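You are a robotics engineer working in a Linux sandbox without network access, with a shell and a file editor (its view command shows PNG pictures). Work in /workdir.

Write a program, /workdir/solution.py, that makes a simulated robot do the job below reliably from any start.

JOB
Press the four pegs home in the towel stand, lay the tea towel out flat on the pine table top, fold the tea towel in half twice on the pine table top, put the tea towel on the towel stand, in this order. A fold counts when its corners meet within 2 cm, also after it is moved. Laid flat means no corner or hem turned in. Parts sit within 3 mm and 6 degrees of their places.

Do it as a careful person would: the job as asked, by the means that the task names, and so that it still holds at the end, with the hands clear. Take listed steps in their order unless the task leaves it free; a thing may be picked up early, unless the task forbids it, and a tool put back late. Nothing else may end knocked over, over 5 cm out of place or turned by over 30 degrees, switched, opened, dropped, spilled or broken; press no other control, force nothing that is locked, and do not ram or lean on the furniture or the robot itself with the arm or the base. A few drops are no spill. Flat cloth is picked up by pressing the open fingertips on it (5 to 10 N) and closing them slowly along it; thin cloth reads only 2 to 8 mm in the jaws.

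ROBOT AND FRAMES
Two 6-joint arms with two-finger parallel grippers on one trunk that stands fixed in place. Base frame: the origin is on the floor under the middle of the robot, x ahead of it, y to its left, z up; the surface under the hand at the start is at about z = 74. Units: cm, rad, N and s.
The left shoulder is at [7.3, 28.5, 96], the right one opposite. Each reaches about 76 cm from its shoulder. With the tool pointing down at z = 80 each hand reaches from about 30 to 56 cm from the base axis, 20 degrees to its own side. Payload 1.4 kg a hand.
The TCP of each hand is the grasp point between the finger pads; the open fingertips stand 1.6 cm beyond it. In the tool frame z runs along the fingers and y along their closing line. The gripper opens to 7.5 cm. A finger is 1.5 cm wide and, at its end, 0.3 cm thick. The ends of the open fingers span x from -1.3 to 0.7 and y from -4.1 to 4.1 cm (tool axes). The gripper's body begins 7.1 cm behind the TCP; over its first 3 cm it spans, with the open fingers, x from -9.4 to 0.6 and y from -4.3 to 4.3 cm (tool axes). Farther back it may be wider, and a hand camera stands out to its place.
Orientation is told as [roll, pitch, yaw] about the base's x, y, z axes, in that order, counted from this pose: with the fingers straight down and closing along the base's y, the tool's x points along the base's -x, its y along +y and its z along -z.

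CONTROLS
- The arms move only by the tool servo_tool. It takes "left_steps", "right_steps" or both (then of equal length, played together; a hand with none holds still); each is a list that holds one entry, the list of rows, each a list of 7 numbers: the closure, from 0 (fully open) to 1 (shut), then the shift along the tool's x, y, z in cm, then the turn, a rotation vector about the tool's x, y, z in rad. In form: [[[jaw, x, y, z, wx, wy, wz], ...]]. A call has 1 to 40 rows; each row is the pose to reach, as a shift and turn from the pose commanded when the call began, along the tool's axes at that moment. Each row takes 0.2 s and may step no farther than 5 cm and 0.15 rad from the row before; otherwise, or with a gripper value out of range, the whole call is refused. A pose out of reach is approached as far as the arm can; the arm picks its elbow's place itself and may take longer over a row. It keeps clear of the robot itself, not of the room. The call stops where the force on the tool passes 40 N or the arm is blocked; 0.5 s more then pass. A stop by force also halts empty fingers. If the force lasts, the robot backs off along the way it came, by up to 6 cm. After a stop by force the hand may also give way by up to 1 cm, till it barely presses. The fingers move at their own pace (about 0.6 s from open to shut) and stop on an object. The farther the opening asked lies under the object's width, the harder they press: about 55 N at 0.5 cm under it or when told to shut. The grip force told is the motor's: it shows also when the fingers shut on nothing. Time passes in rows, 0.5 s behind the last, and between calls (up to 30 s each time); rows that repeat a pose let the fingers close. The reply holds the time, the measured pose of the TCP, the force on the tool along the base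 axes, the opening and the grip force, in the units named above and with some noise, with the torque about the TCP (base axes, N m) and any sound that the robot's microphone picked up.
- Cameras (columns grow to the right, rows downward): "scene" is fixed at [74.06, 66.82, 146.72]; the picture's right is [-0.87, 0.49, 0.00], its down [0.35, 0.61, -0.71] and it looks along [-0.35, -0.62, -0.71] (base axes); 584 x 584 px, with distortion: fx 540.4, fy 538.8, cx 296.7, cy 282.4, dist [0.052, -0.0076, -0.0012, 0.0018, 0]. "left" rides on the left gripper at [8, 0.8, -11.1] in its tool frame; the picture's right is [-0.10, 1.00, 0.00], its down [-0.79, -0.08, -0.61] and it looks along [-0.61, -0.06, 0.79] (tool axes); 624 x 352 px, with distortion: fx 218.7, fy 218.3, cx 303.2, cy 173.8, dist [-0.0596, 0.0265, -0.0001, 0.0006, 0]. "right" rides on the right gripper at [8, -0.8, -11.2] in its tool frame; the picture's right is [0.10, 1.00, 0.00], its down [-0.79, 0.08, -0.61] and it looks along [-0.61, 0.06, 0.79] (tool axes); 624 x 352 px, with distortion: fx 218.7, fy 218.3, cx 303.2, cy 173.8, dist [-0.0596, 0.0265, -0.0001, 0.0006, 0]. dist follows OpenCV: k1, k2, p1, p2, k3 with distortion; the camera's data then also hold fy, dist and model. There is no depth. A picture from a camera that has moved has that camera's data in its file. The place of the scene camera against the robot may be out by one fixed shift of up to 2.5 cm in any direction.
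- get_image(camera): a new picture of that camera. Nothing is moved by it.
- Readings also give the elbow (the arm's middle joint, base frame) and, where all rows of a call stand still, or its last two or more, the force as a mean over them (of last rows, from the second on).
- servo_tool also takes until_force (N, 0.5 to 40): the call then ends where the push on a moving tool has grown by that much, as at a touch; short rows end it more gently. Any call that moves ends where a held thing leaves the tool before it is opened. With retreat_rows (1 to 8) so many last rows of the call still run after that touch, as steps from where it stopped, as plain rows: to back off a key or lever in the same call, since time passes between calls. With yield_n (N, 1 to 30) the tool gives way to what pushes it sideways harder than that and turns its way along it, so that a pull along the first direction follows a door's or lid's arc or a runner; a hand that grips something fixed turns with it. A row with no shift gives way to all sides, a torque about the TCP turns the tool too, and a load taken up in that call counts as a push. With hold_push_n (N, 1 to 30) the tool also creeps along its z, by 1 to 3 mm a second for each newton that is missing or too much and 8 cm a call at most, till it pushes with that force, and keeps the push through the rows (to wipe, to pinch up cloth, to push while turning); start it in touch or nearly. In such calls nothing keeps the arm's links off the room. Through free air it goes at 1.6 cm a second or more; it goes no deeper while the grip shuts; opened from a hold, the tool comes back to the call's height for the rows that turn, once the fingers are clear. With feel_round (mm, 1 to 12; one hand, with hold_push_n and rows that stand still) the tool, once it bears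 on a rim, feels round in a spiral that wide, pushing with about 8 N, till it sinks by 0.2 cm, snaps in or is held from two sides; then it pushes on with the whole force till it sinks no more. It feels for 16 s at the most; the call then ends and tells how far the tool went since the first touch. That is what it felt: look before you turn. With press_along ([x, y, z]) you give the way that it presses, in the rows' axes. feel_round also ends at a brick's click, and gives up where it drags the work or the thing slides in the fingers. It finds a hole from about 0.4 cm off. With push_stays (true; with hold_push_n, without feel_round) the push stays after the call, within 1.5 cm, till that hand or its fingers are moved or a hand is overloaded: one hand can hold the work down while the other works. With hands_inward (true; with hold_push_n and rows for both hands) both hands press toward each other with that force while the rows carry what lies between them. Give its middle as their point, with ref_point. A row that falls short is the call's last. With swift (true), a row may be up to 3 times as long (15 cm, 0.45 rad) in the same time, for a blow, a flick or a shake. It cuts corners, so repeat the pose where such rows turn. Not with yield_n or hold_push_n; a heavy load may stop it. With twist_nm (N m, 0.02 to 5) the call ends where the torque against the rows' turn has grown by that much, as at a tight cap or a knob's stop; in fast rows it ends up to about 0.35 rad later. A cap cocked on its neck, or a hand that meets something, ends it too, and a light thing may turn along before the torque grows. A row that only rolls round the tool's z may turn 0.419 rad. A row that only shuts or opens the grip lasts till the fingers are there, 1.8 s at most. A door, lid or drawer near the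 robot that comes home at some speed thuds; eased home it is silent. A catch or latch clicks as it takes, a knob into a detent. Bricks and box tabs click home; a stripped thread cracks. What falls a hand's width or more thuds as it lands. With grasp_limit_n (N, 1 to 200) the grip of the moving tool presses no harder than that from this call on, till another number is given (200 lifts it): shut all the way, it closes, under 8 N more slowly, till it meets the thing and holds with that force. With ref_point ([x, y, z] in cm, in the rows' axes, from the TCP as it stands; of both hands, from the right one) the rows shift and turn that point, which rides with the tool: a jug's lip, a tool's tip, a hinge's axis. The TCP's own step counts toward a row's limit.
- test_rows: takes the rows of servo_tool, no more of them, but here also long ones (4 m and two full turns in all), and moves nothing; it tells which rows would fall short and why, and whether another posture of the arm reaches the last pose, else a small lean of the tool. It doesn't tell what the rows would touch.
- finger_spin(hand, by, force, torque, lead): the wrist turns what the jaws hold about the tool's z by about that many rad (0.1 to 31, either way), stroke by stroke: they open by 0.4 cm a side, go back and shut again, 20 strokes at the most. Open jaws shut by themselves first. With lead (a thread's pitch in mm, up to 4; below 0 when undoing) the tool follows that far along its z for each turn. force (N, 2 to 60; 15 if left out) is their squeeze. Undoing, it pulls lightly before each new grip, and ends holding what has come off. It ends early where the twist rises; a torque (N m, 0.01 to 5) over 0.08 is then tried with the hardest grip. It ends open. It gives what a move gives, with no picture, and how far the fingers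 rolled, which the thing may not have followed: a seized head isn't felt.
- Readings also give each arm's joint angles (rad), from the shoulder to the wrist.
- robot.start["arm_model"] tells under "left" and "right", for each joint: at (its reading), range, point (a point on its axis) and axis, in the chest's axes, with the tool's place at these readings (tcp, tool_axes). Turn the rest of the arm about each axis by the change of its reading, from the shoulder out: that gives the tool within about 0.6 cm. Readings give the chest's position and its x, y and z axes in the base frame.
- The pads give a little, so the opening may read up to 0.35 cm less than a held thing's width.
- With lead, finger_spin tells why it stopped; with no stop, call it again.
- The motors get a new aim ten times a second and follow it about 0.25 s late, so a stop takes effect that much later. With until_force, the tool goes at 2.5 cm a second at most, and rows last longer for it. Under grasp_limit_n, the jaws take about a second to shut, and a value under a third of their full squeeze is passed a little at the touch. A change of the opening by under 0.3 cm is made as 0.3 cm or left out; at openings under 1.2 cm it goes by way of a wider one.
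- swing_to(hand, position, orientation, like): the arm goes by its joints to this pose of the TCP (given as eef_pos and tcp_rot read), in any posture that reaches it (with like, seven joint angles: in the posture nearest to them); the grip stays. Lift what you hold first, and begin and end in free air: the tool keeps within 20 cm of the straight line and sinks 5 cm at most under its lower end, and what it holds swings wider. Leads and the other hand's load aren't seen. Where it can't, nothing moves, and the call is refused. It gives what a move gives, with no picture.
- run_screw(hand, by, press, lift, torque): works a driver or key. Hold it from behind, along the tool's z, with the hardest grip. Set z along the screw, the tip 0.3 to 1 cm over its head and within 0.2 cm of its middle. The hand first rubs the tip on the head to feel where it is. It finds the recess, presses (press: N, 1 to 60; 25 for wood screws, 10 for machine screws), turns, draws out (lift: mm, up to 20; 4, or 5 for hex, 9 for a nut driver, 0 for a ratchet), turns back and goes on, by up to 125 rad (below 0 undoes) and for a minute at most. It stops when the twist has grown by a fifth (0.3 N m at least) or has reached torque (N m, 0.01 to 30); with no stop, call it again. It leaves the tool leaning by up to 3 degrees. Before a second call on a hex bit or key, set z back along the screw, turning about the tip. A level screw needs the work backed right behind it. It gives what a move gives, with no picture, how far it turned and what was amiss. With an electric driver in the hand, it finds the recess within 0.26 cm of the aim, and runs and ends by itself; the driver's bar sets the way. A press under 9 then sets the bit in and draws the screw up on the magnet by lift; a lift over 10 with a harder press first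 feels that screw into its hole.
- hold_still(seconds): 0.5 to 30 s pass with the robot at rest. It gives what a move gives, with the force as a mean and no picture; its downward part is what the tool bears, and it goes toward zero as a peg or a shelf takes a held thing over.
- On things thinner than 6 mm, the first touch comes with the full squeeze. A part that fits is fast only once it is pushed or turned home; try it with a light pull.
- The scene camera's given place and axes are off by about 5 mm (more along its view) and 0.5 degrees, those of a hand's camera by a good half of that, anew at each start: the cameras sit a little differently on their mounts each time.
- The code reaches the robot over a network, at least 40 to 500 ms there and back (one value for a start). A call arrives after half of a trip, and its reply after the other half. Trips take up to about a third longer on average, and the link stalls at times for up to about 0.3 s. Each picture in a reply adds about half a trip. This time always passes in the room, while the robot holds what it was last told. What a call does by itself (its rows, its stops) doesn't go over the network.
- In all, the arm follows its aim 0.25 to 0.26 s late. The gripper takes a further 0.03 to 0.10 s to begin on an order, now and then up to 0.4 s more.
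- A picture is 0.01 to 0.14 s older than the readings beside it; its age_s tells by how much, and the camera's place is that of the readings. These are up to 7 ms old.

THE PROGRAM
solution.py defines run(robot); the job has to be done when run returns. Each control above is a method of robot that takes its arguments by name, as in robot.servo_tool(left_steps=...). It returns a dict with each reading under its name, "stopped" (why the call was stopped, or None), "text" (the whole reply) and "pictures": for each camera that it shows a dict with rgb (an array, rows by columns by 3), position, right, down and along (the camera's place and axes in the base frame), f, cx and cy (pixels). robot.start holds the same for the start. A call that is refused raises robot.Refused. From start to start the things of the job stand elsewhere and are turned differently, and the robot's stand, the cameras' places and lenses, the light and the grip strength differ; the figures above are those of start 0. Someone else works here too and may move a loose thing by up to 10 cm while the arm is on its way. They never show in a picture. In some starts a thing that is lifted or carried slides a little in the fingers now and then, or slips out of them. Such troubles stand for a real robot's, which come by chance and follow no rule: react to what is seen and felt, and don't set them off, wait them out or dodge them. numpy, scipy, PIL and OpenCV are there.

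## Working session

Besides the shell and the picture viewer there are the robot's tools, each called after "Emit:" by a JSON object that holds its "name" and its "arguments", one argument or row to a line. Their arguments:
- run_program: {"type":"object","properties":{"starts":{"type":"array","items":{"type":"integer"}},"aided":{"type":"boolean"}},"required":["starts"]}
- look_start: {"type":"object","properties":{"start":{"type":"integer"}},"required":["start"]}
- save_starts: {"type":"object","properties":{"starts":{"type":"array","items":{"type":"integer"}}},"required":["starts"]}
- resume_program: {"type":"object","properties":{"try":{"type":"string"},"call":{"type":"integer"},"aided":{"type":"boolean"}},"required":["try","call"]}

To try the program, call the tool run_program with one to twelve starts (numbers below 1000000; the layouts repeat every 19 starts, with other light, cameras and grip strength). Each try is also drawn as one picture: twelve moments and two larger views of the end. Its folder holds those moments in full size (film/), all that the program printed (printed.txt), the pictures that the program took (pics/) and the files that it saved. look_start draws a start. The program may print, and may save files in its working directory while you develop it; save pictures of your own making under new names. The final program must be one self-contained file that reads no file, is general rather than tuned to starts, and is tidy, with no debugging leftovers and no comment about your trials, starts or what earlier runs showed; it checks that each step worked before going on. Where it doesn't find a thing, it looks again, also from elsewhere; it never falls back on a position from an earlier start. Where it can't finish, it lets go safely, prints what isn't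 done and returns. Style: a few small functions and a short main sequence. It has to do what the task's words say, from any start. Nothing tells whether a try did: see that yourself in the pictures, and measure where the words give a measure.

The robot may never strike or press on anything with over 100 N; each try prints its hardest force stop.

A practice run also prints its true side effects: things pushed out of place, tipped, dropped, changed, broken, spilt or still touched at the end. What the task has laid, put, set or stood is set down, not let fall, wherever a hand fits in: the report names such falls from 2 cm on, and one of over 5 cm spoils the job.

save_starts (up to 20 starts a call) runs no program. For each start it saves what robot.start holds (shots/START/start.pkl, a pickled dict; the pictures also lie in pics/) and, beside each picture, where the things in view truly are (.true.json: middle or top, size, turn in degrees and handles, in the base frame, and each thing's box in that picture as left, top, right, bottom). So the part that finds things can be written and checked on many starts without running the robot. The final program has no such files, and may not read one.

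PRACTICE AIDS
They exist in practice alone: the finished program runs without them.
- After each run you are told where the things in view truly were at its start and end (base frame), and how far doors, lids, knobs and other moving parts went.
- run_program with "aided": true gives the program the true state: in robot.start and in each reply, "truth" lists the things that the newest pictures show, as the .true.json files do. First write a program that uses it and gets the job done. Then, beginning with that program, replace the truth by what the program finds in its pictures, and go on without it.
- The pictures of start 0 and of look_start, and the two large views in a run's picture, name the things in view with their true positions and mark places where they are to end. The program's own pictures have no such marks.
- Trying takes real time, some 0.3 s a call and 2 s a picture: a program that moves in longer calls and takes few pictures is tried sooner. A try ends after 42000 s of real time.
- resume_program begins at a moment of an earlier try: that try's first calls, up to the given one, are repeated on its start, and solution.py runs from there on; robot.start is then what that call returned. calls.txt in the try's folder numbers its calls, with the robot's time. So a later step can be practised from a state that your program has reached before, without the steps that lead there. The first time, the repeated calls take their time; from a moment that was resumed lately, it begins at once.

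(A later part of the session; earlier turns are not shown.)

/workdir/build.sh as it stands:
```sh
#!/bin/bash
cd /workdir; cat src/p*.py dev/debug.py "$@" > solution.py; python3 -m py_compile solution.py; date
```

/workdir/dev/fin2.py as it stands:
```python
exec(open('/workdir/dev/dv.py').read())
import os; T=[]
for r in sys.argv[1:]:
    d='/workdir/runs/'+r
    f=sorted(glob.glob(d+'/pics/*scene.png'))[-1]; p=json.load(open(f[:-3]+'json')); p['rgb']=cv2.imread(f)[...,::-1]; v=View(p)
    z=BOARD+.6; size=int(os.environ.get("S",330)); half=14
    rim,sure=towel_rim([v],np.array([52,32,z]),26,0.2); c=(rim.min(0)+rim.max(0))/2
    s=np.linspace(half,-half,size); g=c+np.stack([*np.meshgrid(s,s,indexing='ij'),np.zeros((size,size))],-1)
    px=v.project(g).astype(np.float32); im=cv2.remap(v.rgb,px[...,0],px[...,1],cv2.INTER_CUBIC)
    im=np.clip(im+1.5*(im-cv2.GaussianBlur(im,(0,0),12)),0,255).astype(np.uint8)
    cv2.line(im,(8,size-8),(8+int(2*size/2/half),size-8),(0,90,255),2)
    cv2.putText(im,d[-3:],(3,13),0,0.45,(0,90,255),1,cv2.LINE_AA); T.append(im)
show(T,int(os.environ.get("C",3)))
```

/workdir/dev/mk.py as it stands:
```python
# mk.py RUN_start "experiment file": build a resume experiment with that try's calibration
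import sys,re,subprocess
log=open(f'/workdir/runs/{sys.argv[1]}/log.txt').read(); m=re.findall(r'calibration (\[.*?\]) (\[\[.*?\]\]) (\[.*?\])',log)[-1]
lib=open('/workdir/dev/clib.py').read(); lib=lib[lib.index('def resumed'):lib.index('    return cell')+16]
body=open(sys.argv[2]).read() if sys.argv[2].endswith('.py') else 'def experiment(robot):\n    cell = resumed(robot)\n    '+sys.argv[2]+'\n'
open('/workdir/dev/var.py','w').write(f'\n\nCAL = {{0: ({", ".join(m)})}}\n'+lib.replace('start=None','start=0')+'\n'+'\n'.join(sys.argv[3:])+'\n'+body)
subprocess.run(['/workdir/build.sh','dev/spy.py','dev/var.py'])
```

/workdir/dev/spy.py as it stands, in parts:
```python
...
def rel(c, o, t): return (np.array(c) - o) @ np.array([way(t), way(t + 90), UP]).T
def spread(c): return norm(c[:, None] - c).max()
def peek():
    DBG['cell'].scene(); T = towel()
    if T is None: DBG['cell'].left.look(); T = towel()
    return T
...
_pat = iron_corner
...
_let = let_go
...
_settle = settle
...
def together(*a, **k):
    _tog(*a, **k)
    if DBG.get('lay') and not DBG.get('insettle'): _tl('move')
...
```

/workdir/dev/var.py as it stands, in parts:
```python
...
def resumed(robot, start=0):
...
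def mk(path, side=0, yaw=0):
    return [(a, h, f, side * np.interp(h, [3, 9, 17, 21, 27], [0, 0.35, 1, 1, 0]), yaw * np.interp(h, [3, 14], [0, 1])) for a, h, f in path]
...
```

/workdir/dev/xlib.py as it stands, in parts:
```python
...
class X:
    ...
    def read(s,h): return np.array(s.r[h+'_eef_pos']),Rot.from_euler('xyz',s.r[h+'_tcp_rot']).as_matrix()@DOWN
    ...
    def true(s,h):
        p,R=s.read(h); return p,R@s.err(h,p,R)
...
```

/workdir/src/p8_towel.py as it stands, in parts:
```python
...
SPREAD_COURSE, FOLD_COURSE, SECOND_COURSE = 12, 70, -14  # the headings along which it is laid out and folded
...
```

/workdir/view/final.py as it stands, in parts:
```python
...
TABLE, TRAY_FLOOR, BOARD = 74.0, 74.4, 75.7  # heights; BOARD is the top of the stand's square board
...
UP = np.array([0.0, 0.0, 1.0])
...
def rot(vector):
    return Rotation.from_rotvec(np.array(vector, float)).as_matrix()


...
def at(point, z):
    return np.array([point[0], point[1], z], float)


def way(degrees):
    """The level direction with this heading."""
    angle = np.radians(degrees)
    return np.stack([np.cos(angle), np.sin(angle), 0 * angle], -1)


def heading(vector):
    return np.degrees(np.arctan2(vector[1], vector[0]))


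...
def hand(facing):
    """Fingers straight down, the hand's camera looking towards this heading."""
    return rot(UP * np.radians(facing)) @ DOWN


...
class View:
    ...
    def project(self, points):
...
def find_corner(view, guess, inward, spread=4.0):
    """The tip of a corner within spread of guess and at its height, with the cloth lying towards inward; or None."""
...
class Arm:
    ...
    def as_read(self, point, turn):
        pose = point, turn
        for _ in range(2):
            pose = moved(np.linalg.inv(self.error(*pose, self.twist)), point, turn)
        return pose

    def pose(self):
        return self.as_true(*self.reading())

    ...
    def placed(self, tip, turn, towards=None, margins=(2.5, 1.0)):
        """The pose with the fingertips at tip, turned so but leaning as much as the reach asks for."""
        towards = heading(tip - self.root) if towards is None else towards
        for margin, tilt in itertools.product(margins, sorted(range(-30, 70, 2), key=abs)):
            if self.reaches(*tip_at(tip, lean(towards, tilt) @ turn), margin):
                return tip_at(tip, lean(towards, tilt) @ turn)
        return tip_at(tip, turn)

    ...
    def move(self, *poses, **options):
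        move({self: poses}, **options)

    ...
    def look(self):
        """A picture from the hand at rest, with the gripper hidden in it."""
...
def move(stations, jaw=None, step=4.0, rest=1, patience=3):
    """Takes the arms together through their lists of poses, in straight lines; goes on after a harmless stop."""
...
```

```bash
cd /workdir; cat > dev/ir.py <<'E'
exec(open('/workdir/dev/dv.py').read())
def g(v): return ' '.join('%4.1f'%x for x in v)
for run in sys.argv[1:]:
 for f in sorted(glob.glob(f'/workdir/runs/{run}*/data.jsonl')):
    D=[json.loads(l) for l in open(f)]; K=lambda k:[d for d in D if d['kind']==k]
    if not K('iron2') or not K('fold2'): continue
    f2=K('fold2')[0]; m=np.array(f2['miss']); m=m-m[2]; i=np.array(K('iron2')[0]['at']); i2=i@rot(UP*np.radians(45)).T
    print(f.split('/')[-2][9:],'Sx %.1f'%f2['S'][0],'f2 A',g(m[0]),'B',g(m[1][:2]),'D',g(m[3][:2]),'| change A',g((i2-m)[0][:2]),'B',g((i2-m)[1][:2]),'D',g((i2-m)[3][:2]),'| top %.1f'%K('iron2')[0]['top'], '%.1f->%.1f'%(K('iron2')[0]['w0'],K('iron2')[0]['w1']))
E
python3 dev/ir.py 133 130 126
```

```text
234 Sx 29.8 f2 A  0.3 -0.3  0.3 B  0.1  0.3 D  0.3  0.3 | change A -1.0  0.3 B -0.0  0.1 D -0.7  0.2 | top 4.4 0.9->1.0
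257 Sx 30.2 f2 A  0.6 -0.2  0.3 B  0.2  0.2 D  0.6  0.6 | change A -0.3  0.2 B  0.1  0.1 D  0.1  0.1 | top 3.8 0.8->0.9
259 Sx 32.1 f2 A  0.2 -0.6  0.3 B  0.0 -0.5 D  0.1  1.0 | change A -1.2  0.3 B  0.0 -0.1 D -0.1 -0.0 | top 2.2 1.6->1.6
262 Sx 30.2 f2 A  1.0  0.1  0.3 B  0.4  0.7 D  1.1  0.6 | change A -0.7  0.2 B  0.0 -0.1 D -0.1 -0.1 | top 3.2 1.2->1.1
269 Sx 30.1 f2 A  1.1 -0.9 -0.1 B  0.3 -0.4 D  1.8  0.5 | change A -0.9  0.4 B -0.0  0.0 D  0.0  0.0 | top 2.8 1.9->1.9
273 Sx 28.9 f2 A  0.5  0.5  0.3 B  1.1  0.5 D  0.6  0.3 | change A -0.6  0.2 B -0.1 -0.0 D -0.5  0.2 | top 3.0 1.2->1.2
279 Sx 30.8 f2 A  0.4  0.6  0.4 B  0.7  0.9 D  0.3  0.2 | change A -0.2 -0.1 B  0.1 -0.1 D -0.2  0.0 | top 3.0 1.2->1.2
281 Sx 29.6 f2 A -0.1  0.8  0.3 B  1.0  0.2 D  0.6  0.4 | change A -1.1  0.4 B  0.0 -0.1 D -0.9  0.1 | top 2.9 1.3->2.6
283 Sx 30.3 f2 A -0.7  1.4  0.1 B  1.5  0.5 D  0.1  0.3 | change A -0.8  0.5 B  0.0 -0.1 D -0.6  0.1 | top 2.8 2.5->3.5
284 Sx 30.4 f2 A  0.4 -0.2  1.7 B  0.6 -0.6 D  1.0  1.1 | change A -0.2 -0.1 B -0.0 -0.0 D  0.4  0.1 | top 2.7 2.0->2.0
285 Sx 32.6 f2 A  0.2 -0.1  0.2 B  0.1 -0.4 D  0.4  0.5 | change A -1.1  0.3 B  0.1  0.0 D -1.1  0.2 | top 2.3 1.0->1.4
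286 Sx 29.9 f2 A  0.4 -0.2  0.2 B -0.2  1.7 D -0.3  0.6 | change A  0.0 -0.1 B  0.1  0.0 D  0.1 -0.2 | top 2.8 2.0->2.1
247 Sx 30.4 f2 A  0.7  0.2  0.4 B  1.1  0.2 D  0.6  0.1 | change A -0.2  0.0 B  0.0 -0.0 D  0.0 -0.1 | top 3.6 1.1->1.1
248 Sx 29.5 f2 A -0.0 -0.3  0.3 B  0.3  0.3 D -0.1 -0.2 | change A -0.2  0.1 B  0.0  0.0 D -0.1  0.1 | top 4.0 0.9->0.9
250 Sx 29.9 f2 A -0.1 -0.7  0.3 B  0.5 -0.2 D -0.0 -0.3 | change A -0.3  0.1 B  0.0 -0.1 D -0.3  0.1 | top 4.5 0.9->1.1
251 Sx 30.4 f2 A  1.0 -0.6  0.4 B  0.5 -0.7 D  1.1 -0.0 | change A -0.1  0.2 B -0.0  0.0 D -0.0  0.0 | top 2.6 1.2->1.2
253 Sx 29.6 f2 A  0.9 -0.3  0.3 B  0.3  0.1 D  0.7  0.5 | change A -0.1 -0.0 B  0.0 -0.0 D -0.1 -0.0 | top 3.3 1.0->0.9
254 Sx 29.5 f2 A -0.1 -0.5  0.3 B  0.2 -0.1 D -0.2 -0.4 | change A -0.2  0.2 B -0.0  0.0 D -0.2  0.2 | top 2.8 0.8->0.8
255 Sx 29.4 f2 A  1.1 -0.7  0.3 B  0.3 -0.2 D  1.0 -0.2 | change A -0.0  0.1 B  0.0 -0.0 D  0.0 -0.0 | top 3.0 1.4->1.3
256 Sx 29.7 f2 A  0.2 -0.3  0.4 B  0.8  0.1 D  0.2 -0.2 | change A -0.3  0.1 B  0.0 -0.0 D -0.3  0.1 | top 3.0 0.9->1.1
257 Sx 30.2 f2 A  1.1  0.1  0.4 B -0.2  1.5 D  0.1  0.6 | change A -0.2 -0.1 B  0.0 -0.0 D -0.1 -0.1 | top 3.2 2.0->2.0
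258 Sx 30.0 f2 A -0.3 -0.1  0.5 B  0.3 -0.4 D -0.3  0.4 | change A -0.4  0.3 B -0.0  0.1 D -0.2  0.1 | top 2.6 1.2->1.4
216 Sx 29.0 f2 A  0.5  0.5  0.3 B  0.5 -0.3 D  0.6  0.4 | change A -0.1 -0.1 B -0.1 -0.1 D -0.1 -0.1 | top 3.1 0.9->0.9
217 Sx 28.2 f2 A  0.9 -0.5  0.4 B  0.7 -0.5 D  1.1 -0.0 | change A -0.0  0.1 B -0.0  0.0 D -0.0  0.0 | top 2.9 1.1->1.1
218 Sx 28.5 f2 A  0.5 -0.7  0.3 B  0.2 -0.0 D  0.2  0.3 | change A -0.1 -0.1 B  0.0 -0.1 D  0.0 -0.0 | top 3.8 1.0->1.1
219 Sx 28.9 f2 A  0.8  0.0  0.4 B  0.1  0.0 D  0.4 -0.1 | change A  0.1  0.0 B  0.1  0.0 D  0.1  0.0 | top 3.3 0.9->1.0
221 Sx 30.5 f2 A -0.3 -0.3  0.3 B  0.1 -0.4 D -0.3  1.1 | change A -0.1  0.1 B  0.0 -0.1 D -0.1  0.1 | top 2.7 1.5->1.7
222 Sx 29.7 f2 A  0.9  0.1  0.3 B  0.8  0.8 D  1.0  0.2 | change A -0.1  0.1 B  0.0 -0.1 D -0.0 -0.0 | top 3.5 1.1->1.1
223 Sx 30.5 f2 A  0.5 -0.3  0.3 B -0.0  0.1 D -0.1  0.6 | change A -0.0  0.0 B -0.0 -0.0 D  0.1  0.0 | top 3.6 1.1->1.1
224 Sx 30.6 f2 A  0.9  0.7  0.4 B -0.0  2.8 D  0.1  0.9 | change A  0.0 -0.1 B  0.1 -0.1 D  0.0 -0.1 | top 3.6 2.8->2.7
226 Sx 30.1 f2 A  0.3 -0.4  0.3 B  0.2 -0.5 D  0.2  0.4 | change A -0.2 -0.1 B -0.1 -0.0 D  0.0  0.0 | top 2.9 0.9->0.9
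227 Sx 30.0 f2 A  1.0 -0.1  0.5 B  0.5 -0.2 D  1.0 -0.1 | change A -0.1 -0.0 B -0.1 -0.0 D -0.1 -0.0 | top 3.0 1.2->1.1
```

```bash
cd /workdir; grep -n "SKEW" runs/130_start247/solution.py | head; grep -h -i "skew" runs/130_start2*/log.txt | cut -c1-80; S=230 C=5 python3 dev/fin2.py 130_start{247,248,250,254,256,251,253,255,257,258}
```

```text
1448:                 held(pull, 5, 0.8), held(pull - 5, 10), held(pull - 11, 13.5, SKEW / 2), held(pull - 17, 12.5, SKEW), step=2)
1471:    lay_onto(cell, {left: (tip + span * way(course + 90) - SKEW * way(course), lean(course - 35, 25) @ hand(course + 55)),
1700:SKEW, IRON2 = 0, 0
1706:    global SKEW, IRON2
1708:    SKEW, IRON2 = 2.0 * (k % 2), k // 2 % 2
1709:    log('VARIANT', k, SKEW, IRON2); _run(robot)
```

View /workdir/view/a.png

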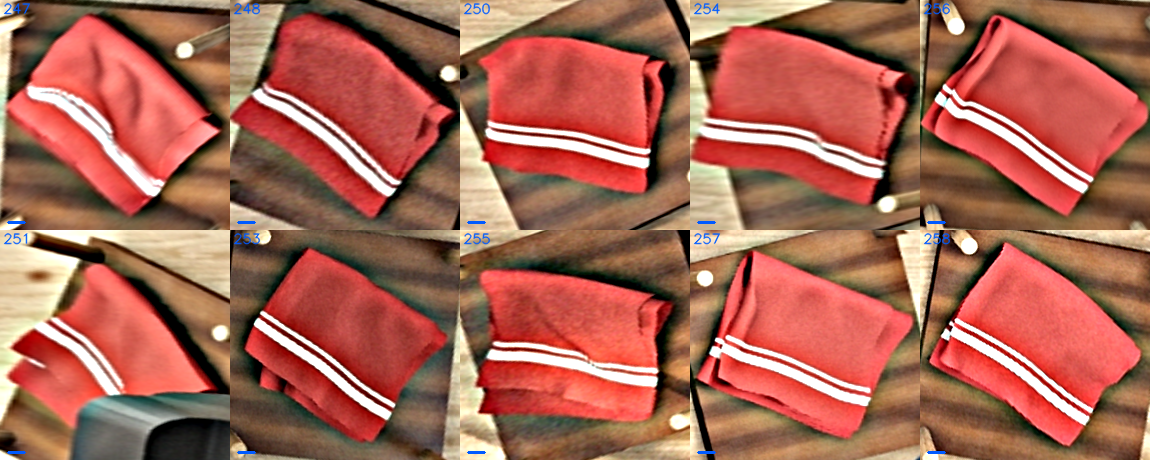

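```bash
cd /workdir; cat > dev/t1.py <<'E'
exec(open('/workdir/dev/dv.py').read())
def g(v): return ' '.join('%4.1f'%x for x in v)
print('along: D at begin->settled->end | Ltip-D0, A-Ltip settled, A-D: settled opened away ironed | C drag | Rtip-C0, B-Rtip, B-C: settled opened away ironed || lateral A-D settled/ironed, B-C')
for run in sys.argv[1:]:
 for f in sorted(glob.glob(f'/workdir/runs/{run}*/data.jsonl')):
    D=[json.loads(l) for l in open(f)]; T0=[d for d in D if d['kind']=='tl0' and d['fold']==1]
    if not T0: continue
    t=T0[-1]['course']; T=[d for d in D if d['kind']=='tl' and d['fold']==1]; R=np.array([way(t),way(t+90),UP]); tags=[d['tag'] for d in T]; s=tags.index('settled')
    P=np.array([d['P'] for d in T])@R.T; L=np.array([d['L'] for d in T])@R.T; Rr=np.array([d['R'] for d in T])@R.T; I=[d for d in D if d['kind']=='iron1'][0]
    k=[s,s+2,-1]
    print(f.split('/')[-2][9:],g(P[[1,s,-1],3,0]-P[0,3,0]),'|',g([L[s,0]-P[0,3,0],P[s,0,0]-L[s,0]]),':',g([*(P[k,0,0]-P[k,3,0]),I['AD'][0]]),' # ',g(P[[1,s,-1],2,0]-P[0,2,0]),'|',g([Rr[s,0]-P[0,2,0],P[s,1,0]-Rr[s,0]]),':',g([*(P[k,1,0]-P[k,2,0]),I['BC'][0]]),' || ',g([*(P[k,0,1]-P[k,3,1]),I['AD'][1]]),'|',g([*(P[k,1,1]-P[k,2,1]),I['BC'][1]]))
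E
python3 dev/t1.py 133
```

```text
along: D at begin->settled->end | Ltip-D0, A-Ltip settled, A-D: settled opened away ironed | C drag | Rtip-C0, B-Rtip, B-C: settled opened away ironed || lateral A-D settled/ironed, B-C
234  0.0 -0.0  0.1 |  2.1 -0.1 :  2.1  0.1 -0.3 -0.5  #   0.0 -0.6 -0.7 |  2.3 -1.2 :  1.6  1.6  1.1  1.4  ||  -0.6 -1.5 -0.9 -0.7 |  0.9  0.2 -0.5 -0.3
257  0.2  0.2  0.2 |  2.8 -0.3 :  2.3  0.0 -0.6 -0.6  #   0.0  0.0 -0.1 |  2.5 -0.8 :  1.7  1.1  0.6  0.9  ||  -0.2 -1.3 -0.4 -0.4 |  1.0  0.5  0.0  0.1
259 -0.0  0.2  0.2 |  2.8 -0.0 :  2.6  0.0 -0.8 -1.0  #   0.0 -0.0 -0.0 |  1.9 -0.9 :  1.0  0.3  0.1  0.1  ||  -0.1 -1.3 -0.4 -0.4 |  1.0  0.5  0.3  0.3
262  0.0  0.0  0.0 |  2.7 -1.0 :  1.7  0.3 -0.2 -0.5  #   0.0  0.0  0.0 |  2.9 -1.2 :  1.6  0.8  0.7  0.8  ||  -0.6 -1.1 -0.2 -0.2 |  0.8  0.3  0.1  0.1
269  0.3  0.4  0.4 |  2.7 -0.3 :  1.9  0.1 -0.5 -0.6  #  -1.0 -2.2 -2.2 |  2.8 -1.6 :  3.4  2.4  1.1  0.8  ||  -0.2 -1.0  0.0  0.1 |  1.3  0.9  0.5  0.6
273  0.0 -0.1  0.0 |  3.3  0.3 :  3.7  1.9  0.7  0.3  #   0.0 -0.3 -0.7 |  2.2 -1.4 :  1.1  0.2  0.2  0.2  ||  -0.1 -0.4  0.5  0.6 |  1.5  0.4  0.4  0.5
279  0.0 -0.0 -0.0 |  3.9 -0.1 :  3.8  2.0  1.2  0.5  #  -0.6 -0.8 -0.8 |  1.1 -0.7 :  1.2  0.8  0.8  1.0  ||  -0.3 -0.8 -0.0  0.0 |  0.6  0.4  0.4  0.5
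281  0.0  0.2  0.2 |  3.5 -0.2 :  3.1  2.1  1.1  0.5  #  -0.3 -0.8 -0.8 |  2.2 -1.6 :  1.4  0.5  0.5  0.7  ||  -0.5 -0.6  0.2  0.2 |  1.2  0.6  0.6  0.7
283  0.2  0.2  0.2 |  3.9 -0.2 :  3.5  2.2  1.5  1.2  #  -0.6 -0.9 -0.9 |  0.9 -0.9 :  0.9  0.6  0.6  0.9  ||  -0.5 -0.7  0.0  0.1 |  1.0  0.3  0.3  0.7
284  0.1 -0.1 -0.1 |  2.6 -0.3 :  2.4  0.7  0.2 -0.2  #  -0.3 -0.5 -0.6 |  1.6 -1.3 :  0.8  0.5  0.3  0.3  ||  -0.3 -0.8 -0.2  0.0 |  1.2  0.6  0.3  0.4
285  0.1  0.1  0.1 |  3.2 -0.1 :  3.0  0.7 -0.2 -0.4  #   0.0 -0.1 -0.2 |  1.6 -1.0 :  0.7  0.3  0.1 -0.1  ||  -0.5 -1.7 -0.4 -0.3 |  1.0  0.4  0.1  0.2
286  0.3  0.4  0.4 |  3.7  0.5 :  3.8  0.8  0.4 -0.2  #  -0.7 -1.2 -1.3 |  1.1 -0.6 :  1.7  1.2  1.0  1.2  ||  -0.7 -2.1 -0.6 -0.5 |  0.7  0.3 -0.1 -0.0
```

```bash
cd /workdir; cat > dev/t2.py <<'E'
exec(open('/workdir/dev/dv.py').read())
def g(v): return ' '.join('%5.1f'%x for x in v)
print('LEFT: found-true(look) | moved since look | target-found | tip-target | A-tip | true grip depth z,x, || final   RIGHT the same')
X=[]
for run in sys.argv[1:]:
 for f in sorted(glob.glob(f'/workdir/runs/{run}*/data.jsonl')):
    D=[json.loads(l) for l in open(f)]; i0=[i for i,d in enumerate(D) if d['kind']=='tl0' and d['fold']==1]
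    if not i0: continue
    T0=D[i0[-1]]; t=T0['course']; T=[d for d in D if d['kind']=='tl' and d['fold']==1]; R=np.array([way(t),way(t+90),UP]); s=[d['tag'] for d in T].index('settled')
    C=[d for d in D[:i0[-1]] if d['kind']=='corner'][-2:]; I=[d for d in D if d['kind']=='iron1'][0]; F=[d for d in D[:i0[-1]] if d['kind']=='face']; Rl=[d for d in D[i0[-1]:] if d['kind']=='release'][:2]
    o=[]
    for c,k,a,h,side in zip(C,(3,2),(0,1),'LR',('left','right')):
        found=at(c['found'],0); true=found+np.array(c['true'][0])[:2]@np.array([way(c['inward']),way(c['inward']+90)])
        P0=at(T[0]['P'][k],0); tg=at(T0[h+'t'],0); tip=np.array(T[s][h]); A=np.array(T[s]['P'][a]); fc=[d for d in F if d['side']==side][-1]; rl=[d for d in Rl if d['side']==side][0]
        o+=[(found-true)@R[0],(P0-true)@R[0],(tg-found)@R[0],(tip-tg)@R[0],(A-tip)@R[0],fc['jaws'][0][2],fc['jaws'][0][0],rl['jaws'][0][2],rl['jaws'][0][0],I['AD' if h=='L' else 'BC'][0]]
    X.append(o); print(f.split('/')[-2][9:],g(o[:5]),'|',g(o[5:9]),'||',g(o[9:10]),' # ',g(o[10:15]),'|',g(o[15:19]),'||',g(o[19:]))
print('sd ',g(np.std(X,0)))
E
python3 dev/t2.py 133
```

```text
LEFT: found-true(look) | moved since look | target-found | tip-target | A-tip | true grip depth z,x, || final   RIGHT the same
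234  -0.6   1.8   4.7  -0.2  -0.1 |  -1.3   0.2  -1.0   0.2 ||  -0.5  #   -0.1  -1.5   0.8   0.1  -1.2 |  -1.9   0.3  -2.0   0.3 ||   1.4
257  -0.6   1.2   4.6  -0.0  -0.3 |  -1.8   0.3  -1.5   0.2 ||  -0.6  #    0.6  -1.2   0.6   0.1  -0.8 |  -2.0  -0.2  -1.9  -0.2 ||   0.9
259  -0.6   1.1   4.5  -0.1  -0.0 |  -1.5   1.0  -1.4   0.5 ||  -1.0  #    0.4  -0.8   0.5   0.1  -0.9 |  -1.4   0.1  -1.4   0.3 ||   0.1
262   0.2   2.0   4.4   0.0  -1.0 |  -2.1  -0.1  -2.0  -0.4 ||  -0.5  #    0.6  -1.7   0.5   0.0  -1.2 |  -1.7   0.2  -1.9   0.3 ||   0.8
269  -0.2   2.1   5.0  -0.0  -0.3 |  -1.4   0.2  -1.3  -0.1 ||  -0.6  #    0.2  -1.7   0.9   0.0  -1.6 |  -2.3   0.1  -2.4   0.4 ||   0.8
273  -0.5   1.1   4.9  -0.1   0.3 |  -1.6   1.3  -1.5   1.1 ||   0.3  #    0.5  -1.1   0.5   0.1  -1.4 |  -1.8  -0.0  -2.1   0.7 ||   0.2
279  -0.2   0.4   4.7  -0.1  -0.1 |  -2.0   0.7  -1.7   0.7 ||   0.5  #   -0.0  -0.6   0.4   0.0  -0.7 |  -1.1  -0.0  -1.2   0.1 ||   1.0
281  -0.5   0.8   4.9  -0.1  -0.2 |  -1.9   0.7  -1.8   0.4 ||   0.5  #    0.8  -0.8   0.5   0.0  -1.6 |  -1.8   0.3  -2.0   0.8 ||   0.7
283  -0.9   0.4   5.2  -0.0  -0.2 |  -1.5   0.4  -1.3   0.4 ||   1.2  #   -0.0  -0.4   0.6  -0.1  -0.9 |  -1.2   0.3  -1.3   0.2 ||   0.9
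284  -1.0   1.1   4.8  -0.1  -0.3 |  -1.5   0.2  -1.2  -0.2 ||  -0.2  #    0.2  -0.8   0.6   0.0  -1.3 |  -1.6   0.1  -1.6   0.4 ||   0.3
285  -0.7   0.8   4.7  -0.0  -0.1 |  -1.9   0.7  -1.6   0.4 ||  -0.4  #    0.1  -1.0   0.5  -0.0  -1.0 |  -1.6   0.1  -1.5   0.3 ||  -0.1
286  -0.2   0.6   4.6  -0.1   0.5 |  -1.0   0.9  -0.8   0.8 ||  -0.2  #    0.1  -0.5   0.4   0.1  -0.6 |  -1.4  -0.2  -1.4  -0.1 ||   1.2
sd    0.3   0.6   0.2   0.0   0.3   0.3   0.4   0.3   0.4   0.6   0.3   0.4   0.1   0.1   0.3   0.3   0.2   0.3   0.3   0.4
```

```bash
cd /workdir; cat > dev/t3.py <<'E'
exec(open('/workdir/dev/dv.py').read())
import re
def g(v): return ' '.join('%5.1f'%x for x in v)
X=[]
for run in sys.argv[1:]:
 for f in sorted(glob.glob(f'/workdir/runs/{run}*/data.jsonl')):
    D=[json.loads(l) for l in open(f)]; i0=[i for i,d in enumerate(D) if d['kind']=='fold1']
    if not i0: continue
    F1=D[i0[0]]; t=F1['course']; R=np.array([way(t),way(t+90),UP]); C=[d for d in D[:i0[0]] if d['kind']=='corner' and d['which'] in('D','C')][-2:]; I=[d for d in D if d['kind']=='iron1'][0]
    tr=[at(c['found'],0)+np.array(c['true'][0])[:2]@np.array([way(c['inward']),way(c['inward']+90)]) for c in C]
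    lg=open(f[:-10]+'log.txt').read(); m=re.findall(r'landed \S+ \S+ \[(.*?)\] (\S+)',lg); ro=re.findall(r'rolled (\S+) (\S+)',lg)
    o=[t,heading(tr[1]-tr[0])+90,*eval(m[-1][0])[:2],*(R@(at(C[0]['found'],0)-tr[0]))[:2],*(R@(at(F1['D'],0)-tr[0]))[:2],*I['AD'][:2],*I['BC'][:2]]
    X.append(o); print(f.split('/')[-2][:3],f.split('/')[-2][9:],len(m),'course',g(o[:2]),'miss',g(o[2:4]),'Derr',g(o[4:6]),'Dmoved',g(o[6:8]),'AD',g(o[8:10]),'BC',g(o[10:]),ro[-1] if ro else '')
X=np.array(X); print(g(X.mean(0))); print(g(X.std(0))); print(np.corrcoef(X.T)[[6,8,9,10,11]])
E
python3 dev/t3.py 126 130 133
```

```text
126 216 2 course  69.5  69.3 miss  -0.1  -0.1 Derr   0.2  -0.1 Dmoved   1.9  -0.3 AD  -0.2   0.1 BC   0.2   0.5 ('14.93', '12.92')
126 217 2 course  69.1  68.6 miss  -0.0  -0.2 Derr  -0.1  -0.3 Dmoved   1.7  -0.2 AD   0.1   0.3 BC   0.1   0.5 ('14.67', '12.97')
126 218 2 course  69.8  67.8 miss  -0.7   0.6 Derr  -0.5  -0.1 Dmoved   1.5  -0.3 AD  -0.1  -0.1 BC   0.7  -0.1 ('14.84', '13.08')
126 219 2 course  71.7  71.1 miss  -0.4   0.7 Derr  -0.5  -0.1 Dmoved   1.0  -0.3 AD   0.3  -0.7 BC   0.8   0.2 ('14.9', '12.96')
126 221 2 course  71.8  69.9 miss  -0.5   1.4 Derr  -0.8  -0.4 Dmoved   1.0  -0.2 AD  -0.6  -0.2 BC   0.3  -0.1 ('14.73', '13.01')
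126 222 2 course  70.9  67.9 miss   0.1   1.1 Derr  -0.9  -0.9 Dmoved   1.0  -0.1 AD   0.3   0.2 BC   0.9   0.2 ('14.75', '12.94')
126 223 2 course  69.0  68.2 miss   0.1   0.1 Derr  -0.5  -0.2 Dmoved   0.9  -0.3 AD  -0.3  -0.3 BC   0.7   0.2 ('14.77', '12.93')
126 224 2 course  71.5  70.8 miss   0.0   0.9 Derr  -0.0  -0.2 Dmoved   1.1  -0.2 AD  -0.1  -0.9 BC   1.4   0.2 ('14.91', '12.83')
126 226 2 course  73.4  71.8 miss  -0.6   1.0 Derr  -0.8  -0.3 Dmoved   1.0  -0.5 AD  -0.3  -0.2 BC   0.3  -0.1 ('14.73', '13.02')
126 227 1 course  71.5  70.0 miss  -1.4   0.8 Derr  -0.8   0.2 Dmoved   0.9  -0.3 AD   0.1  -0.1 BC   1.5   0.5 ('14.71', '12.69')
130 247 2 course  72.7  71.0 miss  -0.1   0.7 Derr  -0.5  -0.2 Dmoved   0.9  -0.0 AD   0.8   0.1 BC   0.8   0.5 ('14.86', '12.76')
130 248 2 course  69.1  68.3 miss   0.2   0.4 Derr  -0.4  -0.5 Dmoved   1.5  -0.6 AD  -0.1  -0.3 BC   0.7   0.5 ('14.76', '12.93')
130 250 2 course  69.6  68.4 miss   0.6   0.1 Derr  -0.4  -0.1 Dmoved   0.8  -0.1 AD   0.0  -0.1 BC   0.5   0.2 ('14.68', '13.13')
130 251 2 course  70.6  69.1 miss   0.0   0.7 Derr  -0.4   0.1 Dmoved   1.3  -0.2 AD  -0.0   0.3 BC  -0.3   0.5 ('14.84', '12.88')
130 253 3 course  71.2  69.1 miss  -0.0   1.1 Derr  -0.8   0.0 Dmoved   1.2  -0.4 AD  -0.3  -0.4 BC   0.9   0.1 ('14.78', '13.02')
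130 254 3 course  70.4  70.2 miss   0.1   1.2 Derr  -0.1  -0.0 Dmoved   1.2  -0.2 AD  -0.2  -0.3 BC   0.9   0.2 ('14.91', '12.99')
130 255 2 course  68.4  67.3 miss   0.8   1.1 Derr  -0.1   0.0 Dmoved   1.0  -0.1 AD   0.0  -0.3 BC   0.3   0.3 ('14.76', '12.82')
130 256 1 course  72.3  70.0 miss  -1.2   0.1 Derr  -0.5  -0.3 Dmoved   0.5  -0.3 AD   0.7  -0.1 BC   1.4   0.3 ('14.64', '12.81')
130 257 2 course  69.6  67.4 miss  -0.5  -0.2 Derr  -0.5  -0.1 Dmoved   0.8  -0.0 AD  -0.1  -1.0 BC   1.7  -0.2 ('14.77', '12.92')
130 258 2 course  70.2  67.1 miss  -0.4   0.1 Derr  -1.1  -0.4 Dmoved   0.5  -0.2 AD   0.2   0.1 BC   0.1   0.3 ('14.71', '13.08')
133 234 2 course  71.5  70.7 miss  -0.1   0.9 Derr  -0.6  -0.1 Dmoved   1.9  -0.2 AD  -0.5  -0.7 BC   1.4  -0.3 ('14.82', '13.08')
133 257 2 course  71.5  69.4 miss   0.1   0.9 Derr  -0.6  -0.1 Dmoved   1.5  -0.3 AD  -0.6  -0.4 BC   0.9   0.1 ('14.8', '12.96')
133 259 2 course  69.8  68.0 miss  -0.1  -0.2 Derr  -0.6  -0.4 Dmoved   1.2  -0.1 AD  -1.0  -0.4 BC   0.1   0.3 ('14.88', '13.02')
133 262 3 course  69.9  69.3 miss  -0.1  -0.0 Derr   0.2  -0.2 Dmoved   2.0  -0.3 AD  -0.5  -0.2 BC   0.8   0.1 ('14.82', '12.59')
133 269 2 course  68.8  68.1 miss  -0.6  -1.1 Derr  -0.2   0.1 Dmoved   2.5  -0.4 AD  -0.6   0.1 BC   0.8   0.6 ('14.73', '12.81')
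133 273 2 course  69.9  68.3 miss  -0.1   0.5 Derr  -0.5  -0.7 Dmoved   1.1  -0.4 AD   0.3   0.6 BC   0.2   0.5 ('14.84', '12.84')
133 279 1 course  66.4  66.0 miss  -0.5  -0.3 Derr  -0.2  -0.8 Dmoved   0.4  -0.2 AD   0.5   0.0 BC   1.0   0.5 ('15.01', '12.87')
133 281 2 course  71.1  68.8 miss  -0.9  -0.3 Derr  -0.5  -0.4 Dmoved   1.0  -0.2 AD   0.5   0.2 BC   0.7   0.7 ('14.86', '12.85')
133 283 1 course  70.2  68.8 miss  -1.2   0.2 Derr  -0.9  -0.6 Dmoved   0.6  -0.2 AD   1.2   0.1 BC   0.9   0.7 ('14.71', '12.9')
133 284 2 course  73.4  71.4 miss  -0.2   0.8 Derr  -1.0   0.2 Dmoved   1.0  -0.3 AD  -0.2   0.0 BC   0.3   0.4 ('14.89', '13.08')
133 285 2 course  70.2  68.9 miss  -0.0   0.1 Derr  -0.7  -0.3 Dmoved   0.9  -0.1 AD  -0.4  -0.3 BC  -0.1   0.2 ('14.76', '12.79')
133 286 2 course  71.3  70.8 miss   0.2   0.4 Derr  -0.2  -0.2 Dmoved   1.0  -0.2 AD  -0.2  -0.5 BC   1.2  -0.0 ('14.6', '13.17')
 70.5  69.1  -0.2   0.4  -0.5  -0.2   1.2  -0.2  -0.0  -0.2   0.7   0.3
  1.5   1.4   0.5   0.6   0.3   0.3   0.5   0.1   0.5   0.4   0.5   0.3
[[-0.13  0.09  0.22 -0.2   0.52  0.34  1.   -0.29 -0.53  0.04 -0.09 -0.02]
 [ 0.   -0.09 -0.4  -0.03 -0.16 -0.39 -0.53  0.14  1.    0.39  0.18  0.48]
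 [-0.12 -0.23 -0.18 -0.21 -0.08 -0.29  0.04 -0.02  0.39  1.   -0.53  0.69]
 [ 0.14  0.17 -0.33  0.06  0.06  0.07 -0.09 -0.01  0.18 -0.53  1.   -0.28]
 [-0.3  -0.27 -0.23 -0.42  0.1  -0.13 -0.02 -0.08  0.48  0.69 -0.28  1.  ]]
```

```bash
cd /workdir; cat > dev/t4.py <<'E'
exec(open('/workdir/dev/dv.py').read())
def g(v): return ' '.join('%4.1f'%x for x in v)
for run in sys.argv[1:]:
 for f in sorted(glob.glob(f'/workdir/runs/{run}*/data.jsonl')):
    D=[json.loads(l) for l in open(f)]; K=lambda k:[d for d in D if d['kind']==k]
    T0=[d for d in K('tl0') if d['fold']==2]
    if not T0: continue
    t=T0[-1]['course']; T=[d for d in K('tl') if d['fold']==2]; R=np.array([way(t),way(t+90),UP]); s=[d['tag'] for d in T].index('settled')
    P=np.array([d['P'] for d in T]); o=at(P[0,2],0); P=(P-o)@R.T; L=(np.array([d['L'] for d in T])-o)@R.T; Rr=(np.array([d['R'] for d in T])-o)@R.T
    i2=np.array(K('iron2')[0]['at'])@rot(UP*np.radians(45)).T; rim=(np.array([at(c,0) for c in K('fold2')[0]['rim']])-at(T[-1]['P'][2],0))@R.T
    rim=rim[np.argsort((np.degrees(np.arctan2(*(rim-rim.mean(0))[:,[1,0]].T))+170)%360)]
    print(f.split('/')[-2][9:],'crs %3.0f'%t,'Cx %.1f'%o[0],'begin L',g(L[0,:2]),'R',g(Rr[0,:1]),'| settled L',g(L[s,:2]),'R',g(Rr[s,:2]),'| C drag',g(P[[1,s,-1],2,0]),'| rim',' /'.join(g(r[:2]) for r in rim[1:]),'| nat A',g(i2[0,:2]),'D',g(i2[3,:2]),'B',g(i2[1,:2]))
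E
python3 dev/t4.py 133
```

```text
234 crs -18 Cx 29.8 begin L  9.3 15.6 R 12.6 | settled L  0.3 16.9 R  3.0  2.2 | C drag  0.0 -0.1 -0.1 | rim 15.1 -0.7 /14.4 19.4 /-0.4 19.4 | nat A -0.7 -0.0 D -0.4  0.5 B  0.1  0.4
257 crs -16 Cx 30.2 begin L  9.6 15.7 R 12.3 | settled L  0.5 17.1 R  3.1  2.1 | C drag  0.0 -0.1 -0.1 | rim 15.1 -0.7 /14.8 18.5 /-0.2 19.6 | nat A  0.3  0.1 D  0.6  0.7 B  0.2  0.3
259 crs -23 Cx 32.1 begin L  6.5 13.1 R 11.5 | settled L  0.4 16.6 R  3.1  1.8 | C drag  0.0  0.2  0.2 | rim 14.6 -0.7 /15.3 19.1 /-0.5 19.7 | nat A -1.0 -0.2 D  0.0  1.0 B  0.0 -0.6
262 crs -14 Cx 30.3 begin L  9.8 17.0 R 12.1 | settled L  0.9 17.5 R  3.6  1.9 | C drag  0.0 -0.4 -0.4 | rim 15.2 -1.6 /16.4 18.7 / 0.9 19.7 | nat A  0.3  0.3 D  1.0  0.5 B  0.5  0.6
269 crs -19 Cx 30.1 begin L  9.1 14.6 R 12.8 | settled L  0.8 16.3 R  3.9  1.7 | C drag  0.0 -0.1 -0.1 | rim 14.7 -0.8 /15.6 18.9 / 0.1 19.4 | nat A  0.2 -0.5 D  1.8  0.5 B  0.3 -0.4
273 crs -19 Cx 28.9 begin L  9.5 17.5 R 13.0 | settled L  0.7 18.2 R  3.5  2.6 | C drag -0.1 -0.1 -0.6 | rim 16.5 -0.9 /15.7 19.7 / 0.3 19.8 | nat A -0.1  0.7 D  0.2  0.5 B  1.0  0.4
279 crs -22 Cx 30.4 begin L  7.6 17.2 R 12.0 | settled L  0.3 18.2 R  3.3  2.8 | C drag  0.0 -0.2 -0.2 | rim 16.6 -0.6 /15.2 20.4 /-0.5 19.1 | nat A  0.2  0.5 D  0.1  0.3 B  0.8  0.9
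281 crs -21 Cx 29.9 begin L  8.7 16.9 R 12.6 | settled L  0.3 18.3 R  3.2  2.5 | C drag  0.0 -0.4 -0.8 | rim 15.3 -1.5 /15.8 19.3 / 0.4 19.8 | nat A -1.2  1.3 D -0.3  0.5 B  1.0  0.1
283 crs -20 Cx 29.6 begin L  8.7 17.3 R 12.7 | settled L  0.2 18.2 R  3.1  2.5 | C drag -0.1 -0.1 -0.1 | rim 16.2 -0.8 /14.6 20.5 /-0.3 19.4 | nat A -1.5  1.9 D -0.5  0.5 B  1.6  0.4
284 crs -12 Cx 30.1 begin L  9.8 17.2 R 11.5 | settled L  1.3 16.2 R  4.1  1.7 | C drag  0.0  0.1  0.1 | rim 15.8 -0.9 /15.5 19.0 /-0.3 19.6 | nat A  0.2 -0.4 D  1.4  1.2 B  0.6 -0.6
285 crs -23 Cx 32.6 begin L  6.3 13.9 R 11.1 | settled L  0.4 17.4 R  3.2  2.2 | C drag  0.0  0.0  0.1 | rim 15.0 -1.1 /15.3 18.7 / 0.2 19.7 | nat A -0.9  0.1 D -0.6  0.7 B  0.2 -0.4
286 crs -17 Cx 29.3 begin L  9.5 17.1 R 12.4 | settled L  0.6 17.0 R  3.2  2.4 | C drag  0.0  0.6  0.6 | rim 16.7  0.1 /14.1 20.9 /-0.8 20.2 | nat A  0.4 -0.3 D -0.2  0.4 B -0.1  1.7
```

```bash
cd /workdir; python3 dev/ad.py 133 | cut -c1-230; python3 - <<'E'
import subprocess,numpy as np,re
np.set_printoptions(precision=2,suppress=True,linewidth=220)
for r in ('126','130','133'):
    L=subprocess.run(['python3','dev/ad.py',r],capture_output=True,text=True).stdout.splitlines()[1:]
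    X=np.array([[float(x) for x in re.findall(r'-?\d+\.\d',l)] for l in L])
    k=[0,1,8,9,10,11,14,15,16,17,20,21,22,23,24,25,26,27,28,29]
    print(r,'mean',X.mean(0)[k]); print('      sd',X.std(0)[k])
E
```

```text
D-A (fold2 along, left): after fold1 | before scoop | in jaws(-z,x) | at release | after | ironed | stack jaws | end      C-B: fold1 | f2 | ironed | end    AD-BC: f2 | ironed | end
234 -0.7  0.5 | -0.4  0.8 |  0.2  1.0 |  0.1  1.1 |  0.0  0.6 |  0.3  0.5 |  0.6  0.6 | -0.3  0.8   # -0.3 -1.4 | -0.1 -0.3 | -0.1 -0.4 |  0.1 -0.2   #  0.3 -0.2 | -0.6  0.0 | -0.9 -0.1 |
257 -0.4  0.6 | -0.1  0.7 |  0.3  0.7 |  0.4  0.8 |  0.0  0.7 |  0.3  0.6 |  0.0  0.8 | -0.3  0.7   #  0.1 -0.9 | -0.2 -0.2 | -0.2 -0.3 | -0.5 -0.2   #  0.5  0.1 |  0.3  0.3 | -0.2  0.4 |
259 -0.4  1.0 |  0.0  1.1 |  0.7  1.3 |  0.9  1.3 | -0.1  1.6 |  1.0  1.2 |  1.8  0.8 |  0.1  1.2   #  0.3 -0.1 | -0.0  0.5 | -0.0  0.6 | -0.3  0.5   #  0.2  0.5 | -0.5  0.7 | -0.3  1.1 |
262 -0.2  0.5 |  0.0  0.5 |  0.3  0.4 |  0.5  0.5 |  0.1  0.5 |  0.7  0.2 |  1.7  0.0 |  0.2  0.6   #  0.1 -0.8 | -0.4 -0.7 | -0.5 -0.6 |  0.1 -0.6   #  0.8 -0.0 |  0.5  0.1 |  0.9  0.6 |
269  0.1  0.6 |  0.3  0.7 |  1.1  1.1 |  1.1  1.1 |  0.8  1.4 |  1.7  1.0 |  2.9  0.3 |  2.2  1.2   #  0.6 -0.8 | -0.3  0.4 | -0.3  0.4 | -0.2  0.6   #  1.3  0.0 |  0.9  0.2 |  1.3  0.7 |
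273  0.6 -0.3 |  0.3 -0.1 |  0.7  0.1 |  0.7  0.2 |  0.2 -0.2 |  0.3 -0.2 |  0.3 -0.1 | -0.1  0.0   #  0.5 -0.2 | -1.1 -0.5 | -1.0 -0.4 | -1.1 -0.6   #  0.0  0.2 | -0.5  0.4 | -0.6  0.1 |
279  0.0 -0.5 | -0.2 -0.5 |  0.3 -0.5 |  0.3 -0.5 | -0.1 -0.3 | -0.1 -0.3 | -0.0 -0.1 | -0.4 -0.5   #  0.5 -1.0 | -0.7 -0.9 | -0.8 -0.9 | -0.5 -1.4   #  0.0 -0.0 | -0.3 -0.1 | -0.3 -0.3 |
281  0.2 -0.5 |  0.0 -0.5 |  0.4 -0.5 |  0.4 -0.5 |  0.7 -0.4 |  0.9 -0.7 |  0.4 -0.0 |  0.2 -0.2   #  0.7 -0.7 | -1.0 -0.2 | -1.0 -0.1 | -1.0 -0.6   # -0.3  0.5 | -1.3  0.9 | -1.9 -0.1 |
284  0.0  0.2 |  0.3  0.3 |  2.2  0.8 |  2.3  0.9 |  0.6  1.4 |  1.2  1.6 |  1.5  1.8 |  0.4  2.1   #  0.4 -0.3 | -0.6  0.6 | -0.6  0.6 | -0.7  0.3   #  0.4  0.7 |  0.5  0.7 |  0.5  0.6 |
285 -0.3  0.4 |  0.0  0.5 |  0.3  0.7 |  0.3  0.8 |  0.3  0.6 |  0.3  0.6 |  0.6  0.7 | -0.3  0.8   #  0.2  0.1 | -0.1  0.4 | -0.2  0.4 | -0.1  0.5   #  0.3  0.4 | -0.9  0.6 | -0.6  0.6 |
126 mean [-0.19  0.08 -0.18  0.46 -0.13  0.46 -0.37  0.46  0.2  -0.69 -0.31 -0.13 -0.2  -0.11  0.35  0.03  0.33  0.05  0.41  0.14]
      sd [0.36 0.27 0.32 0.51 0.32 0.54 0.48 0.63 0.23 0.46 0.28 0.93 0.37 0.69 0.32 0.36 0.35 0.37 0.42 0.42]
130 mean [-0.26 -0.11 -0.18  0.32 -0.11  0.27 -0.47  0.3   0.24 -0.81 -0.41 -0.14 -0.46 -0.4   0.09 -0.19 -0.1  -0.13 -0.14 -0.48]
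      sd [0.31 0.37 0.3  0.26 0.31 0.29 0.29 0.23 0.2  0.47 0.35 0.52 0.43 0.61 0.5  0.27 0.61 0.31 0.6  0.39]
133 mean [-0.11  0.25  0.25  0.59  0.66  0.45  0.17  0.67  0.31 -0.61 -0.47 -0.07 -0.42 -0.17  0.35  0.22 -0.19  0.38 -0.21  0.36]
      sd [0.35 0.49 0.32 0.69 0.51 0.68 0.72 0.72 0.28 0.44 0.35 0.51 0.4  0.61 0.43 0.27 0.67 0.32 0.88 0.42]
```

```bash
cd /workdir; cat dev/debug.py | head -70; cat > dev/mk2.py <<'E'
# mk2.py RUN_start 'variant dict': fold-2 lay-down experiment
import sys,json,subprocess
D=[json.loads(l) for l in open(f'/workdir/runs/{sys.argv[1]}/data.jsonl')]
i=[k for k,d in enumerate(D) if d['kind']=='tl0' and d['fold']==2][0]; T0,B=D[i],D[i+1]
lean=[d for d in D[:i] if d['kind']=='face'][-1]['lean']
subprocess.run(['python3','/workdir/dev/mk.py',sys.argv[1],'/workdir/dev/x_f2.py',f'T0={T0!r}\nB0={B!r}\nLEAN={lean}\nV={sys.argv[2]}\n'])
print('resume at',T0['c'])
E
cat > dev/x_f2.py <<'E'
def experiment(robot):
    cell = resumed(robot); left, right = cell.left, cell.right; sc = SECOND_COURSE
    left.jaw = right.jaw = 1.0
    for arm, g, t, m in ((right, B0['Rg'], lean(sc + 90, 25) @ hand(sc + 100), [1.5]), (left, B0['Lg'], lean(sc - 90, 30) @ hand(sc + 75), (2.5, 1.0))):
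        arm.command = arm.as_read(arm.pose()[0] + g, arm.placed(arm.tip() + g, t, margins=m)[1])
    course, corner = T0['course'], at(T0['corner'], TABLE); u, w = way(course), way(course + 90)
    tip = at(T0['Rt'], TABLE) + (V['tip'] - 1.7) * way(0) + V.get('side', 0) * w; span = (at(T0['Lt'], 0) - at(T0['Rt'], 0)) @ w
    turns = {left: lean(course - 35, 25) @ hand(course + 55), right: lean(0, LEAN) @ hand(90)}; shift = np.zeros(3)
    def places(ahead, height, lead, inn):
        p = at(tip + shift, TABLE + height) + ahead * u
        return {left: p + (span - inn) * w - lead * u, right: p}
    def poses(*a): return {arm: arm.placed(p, turns[arm], margins=[2.3, 1.0]) for arm, p in places(*a).items()}
    together(*(poses(*p) for p in V['path']), step=1.5)
    seen = find_corner(right.look(), corner, course + 45, 3.5); shift = shift if seen is None else seen - corner
    *last, end = V['last']
    together(*(poses(*p) for p in last), step=1.5)
    _settle(places(*end), steps=5)
    _let(right, left)
    def offs(): c = np.array(peek()['own_corners']); return ' '.join('%s %4.1f %4.1f' % (n, *q[:2]) for n, q in zip('ABD', rel(c, c[2], course)[[0, 1, 3]])) + ' sp %.1f' % spread(c)
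    a = offs(); _pat(left, corner, course + 45, course - 45); b = offs()
    p = corner + 19 * w + 2 * u + 9 * UP; left.move(left.placed(p + 3 * way(course - 45), lean(course - 45, -10) @ hand(course - 45), margins=[1.0]), jaw=0.3); v = left.look()
    s = np.linspace(5, -5, 200); g = at(corner + 19 * w + 2 * u, TABLE + 0.4) + s[:, None, None] * u + s[None, :, None] * w; px = v.project(g).astype(np.float32)
    im = cv2.remap(v.rgb, px[..., 0], px[..., 1], cv2.INTER_CUBIC); im = np.clip(im + 1.5 * (im - cv2.GaussianBlur(im, (0, 0), 8)), 0, 255).astype(np.uint8)
    cv2.imwrite('crease.png', im[..., ::-1]); print(V['name'], a, '| ironed', b)
E
python3 dev/mk2.py 133_start281 "dict(name='slackhem',tip=1.0,path=((4.3,10.5,2.2,0.5),(2,7.3,2.6,1.5),(0.9,4,2.9,1.8)),last=((0.5,1.7,2.5,1.8),(0,1.8,1.4,0)))"; grep -n "" runs/133_start281/calls.txt | sed -n 555,575p
```

```text
# ---- dev wrapper
import pickle, time, traceback
np.set_printoptions(precision=2, suppress=True, linewidth=200)
DBG = dict(n=0, clock=0, truth=None, fits=[], views=[], calls=0)
LOG = open('log.txt', 'w')
def truth(name):
    return [t for t in DBG['truth'] or [] if t['name'] == name and 'centre' in t]
def log(*a):
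    print(f"{DBG['clock']:6.1f} c{DBG['calls']} p{DBG['n']}", *[round(float(x), 2) if isinstance(x, (float, np.floating)) else (x.round(2).tolist() if isinstance(x, np.ndarray) else x) for x in a], file=LOG, flush=True)
def note(view, outline, merit, x):
    DBG['fits'].append((DBG['n'], view.project(outline), float(merit), np.array(x)))
_fit = fit
def fit(view, outline, *a, **k):
    r = _fit(view, outline, *a, **k); note(view, outline(r[0][None])[0], r[1], r[0]); return r
class Spy:
    def __init__(s, robot): s.r = robot; s.start = robot.start; s.Refused = robot.Refused; DBG['truth'] = robot.start.get('truth')
    def __getattr__(s, name):
        def f(**kw):
            r = getattr(s.r, name)(**kw); DBG['clock'] = r.get('clock', DBG['clock']); DBG['calls'] += 1
            if name == 'get_image': DBG['truth'] = r.get('truth')
            w = [r.get(h + '_gripper_width') for h in ('left', 'right')]; o = DBG.get('w', w); DBG['w'] = [b if a is None else a for a, b in zip(w, o)]
            if any(a is not None and b is not None and 0.05 < b < 0.9 and a < 0.9 and abs(a - b) > 0.025 for a, b in zip(w, o)): log('  width', o, w, r.get('left_finger_force'), r.get('right_finger_force'))
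            if r.get('heard') or r.get('stopped'): log('  !!', name, r.get('heard'), r.get('stopped'))
            for k in r:
                if 'out of reach' in k: log('  !!', k, r[k])
            return r
        return f
def _spy_view(f):
    def g(self, *a, **k):
        v = f(self, *a, **k); DBG['n'] += 1
        d = dict(v.__dict__); d['rgb'] = v.rgb.astype(np.uint8); d['truth'] = DBG['truth']; d['clock'] = DBG['clock']
        if isinstance(self, Arm): d['pose'] = self.pose(); d['width'] = self.width(); d['q'] = self.state[self.side + '_joint angles']; d['read'] = self.reading()
        pickle.dump(d, open(f"v{DBG['n']:03d}_{getattr(self, 'side', 'scene')}.pkl", 'wb'))
        return v
    return g
Arm.look = _spy_view(Arm.look); Cell.scene = _spy_view(Cell.scene)
_run = run
def run(robot):
    t = time.time()
    try:
        (experiment if 'experiment' in globals() else _run)(Spy(robot))
    except Exception:
        log(traceback.format_exc()); print(traceback.format_exc().splitlines()[-1][:150])
    pickle.dump(DBG['fits'], open('fits.pk', 'wb')); print('real s', int(time.time() - t))
def pegs_near(arm):
    P = truth('pine peg')
    if not P: return ''
    p, R = arm.pose(); t = min(P, key=lambda t: norm(t['centre'] - p)); c = np.array(t['centre']); S = truth('towel stand'); d = ''
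    if S:
        H = square([*S[0]['centre'][:2], S[0]['yaw']], HOLE_HALF, BOARD); d = H[norm(H - c).argmin()] - c; d = d[:2].round(2).tolist() if norm(d[:2]) < 3 else ''
    return f"[true {t['centre']} tilt {t['tilt']} inhand {(R.T @ (c - p)).round(1).tolist()} tohole {d}]"
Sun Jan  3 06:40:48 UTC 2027
resume at 556
555:555 931.1 s hold_still
556:556 931.6 s get_image
557:557 932.3 s get_image
558:558 936.1 s servo_tool
559:559 936.6 s get_image
560:560 938.2 s hold_still
561:561 938.7 s get_image
562:562 940.5 s servo_tool
563:563 940.9 s get_image
564:564 942.5 s servo_tool
565:565 943.8 s servo_tool
566:566 945.1 s servo_tool
567:567 945.6 s get_image
568:568 947.2 s hold_still
569:569 947.7 s get_image
570:570 949.4 s hold_still
571:571 949.8 s get_image
572:572 951.3 s servo_tool
573:573 951.8 s get_image
574:574 953.5 s servo_tool
575:575 953.9 s get_image
```

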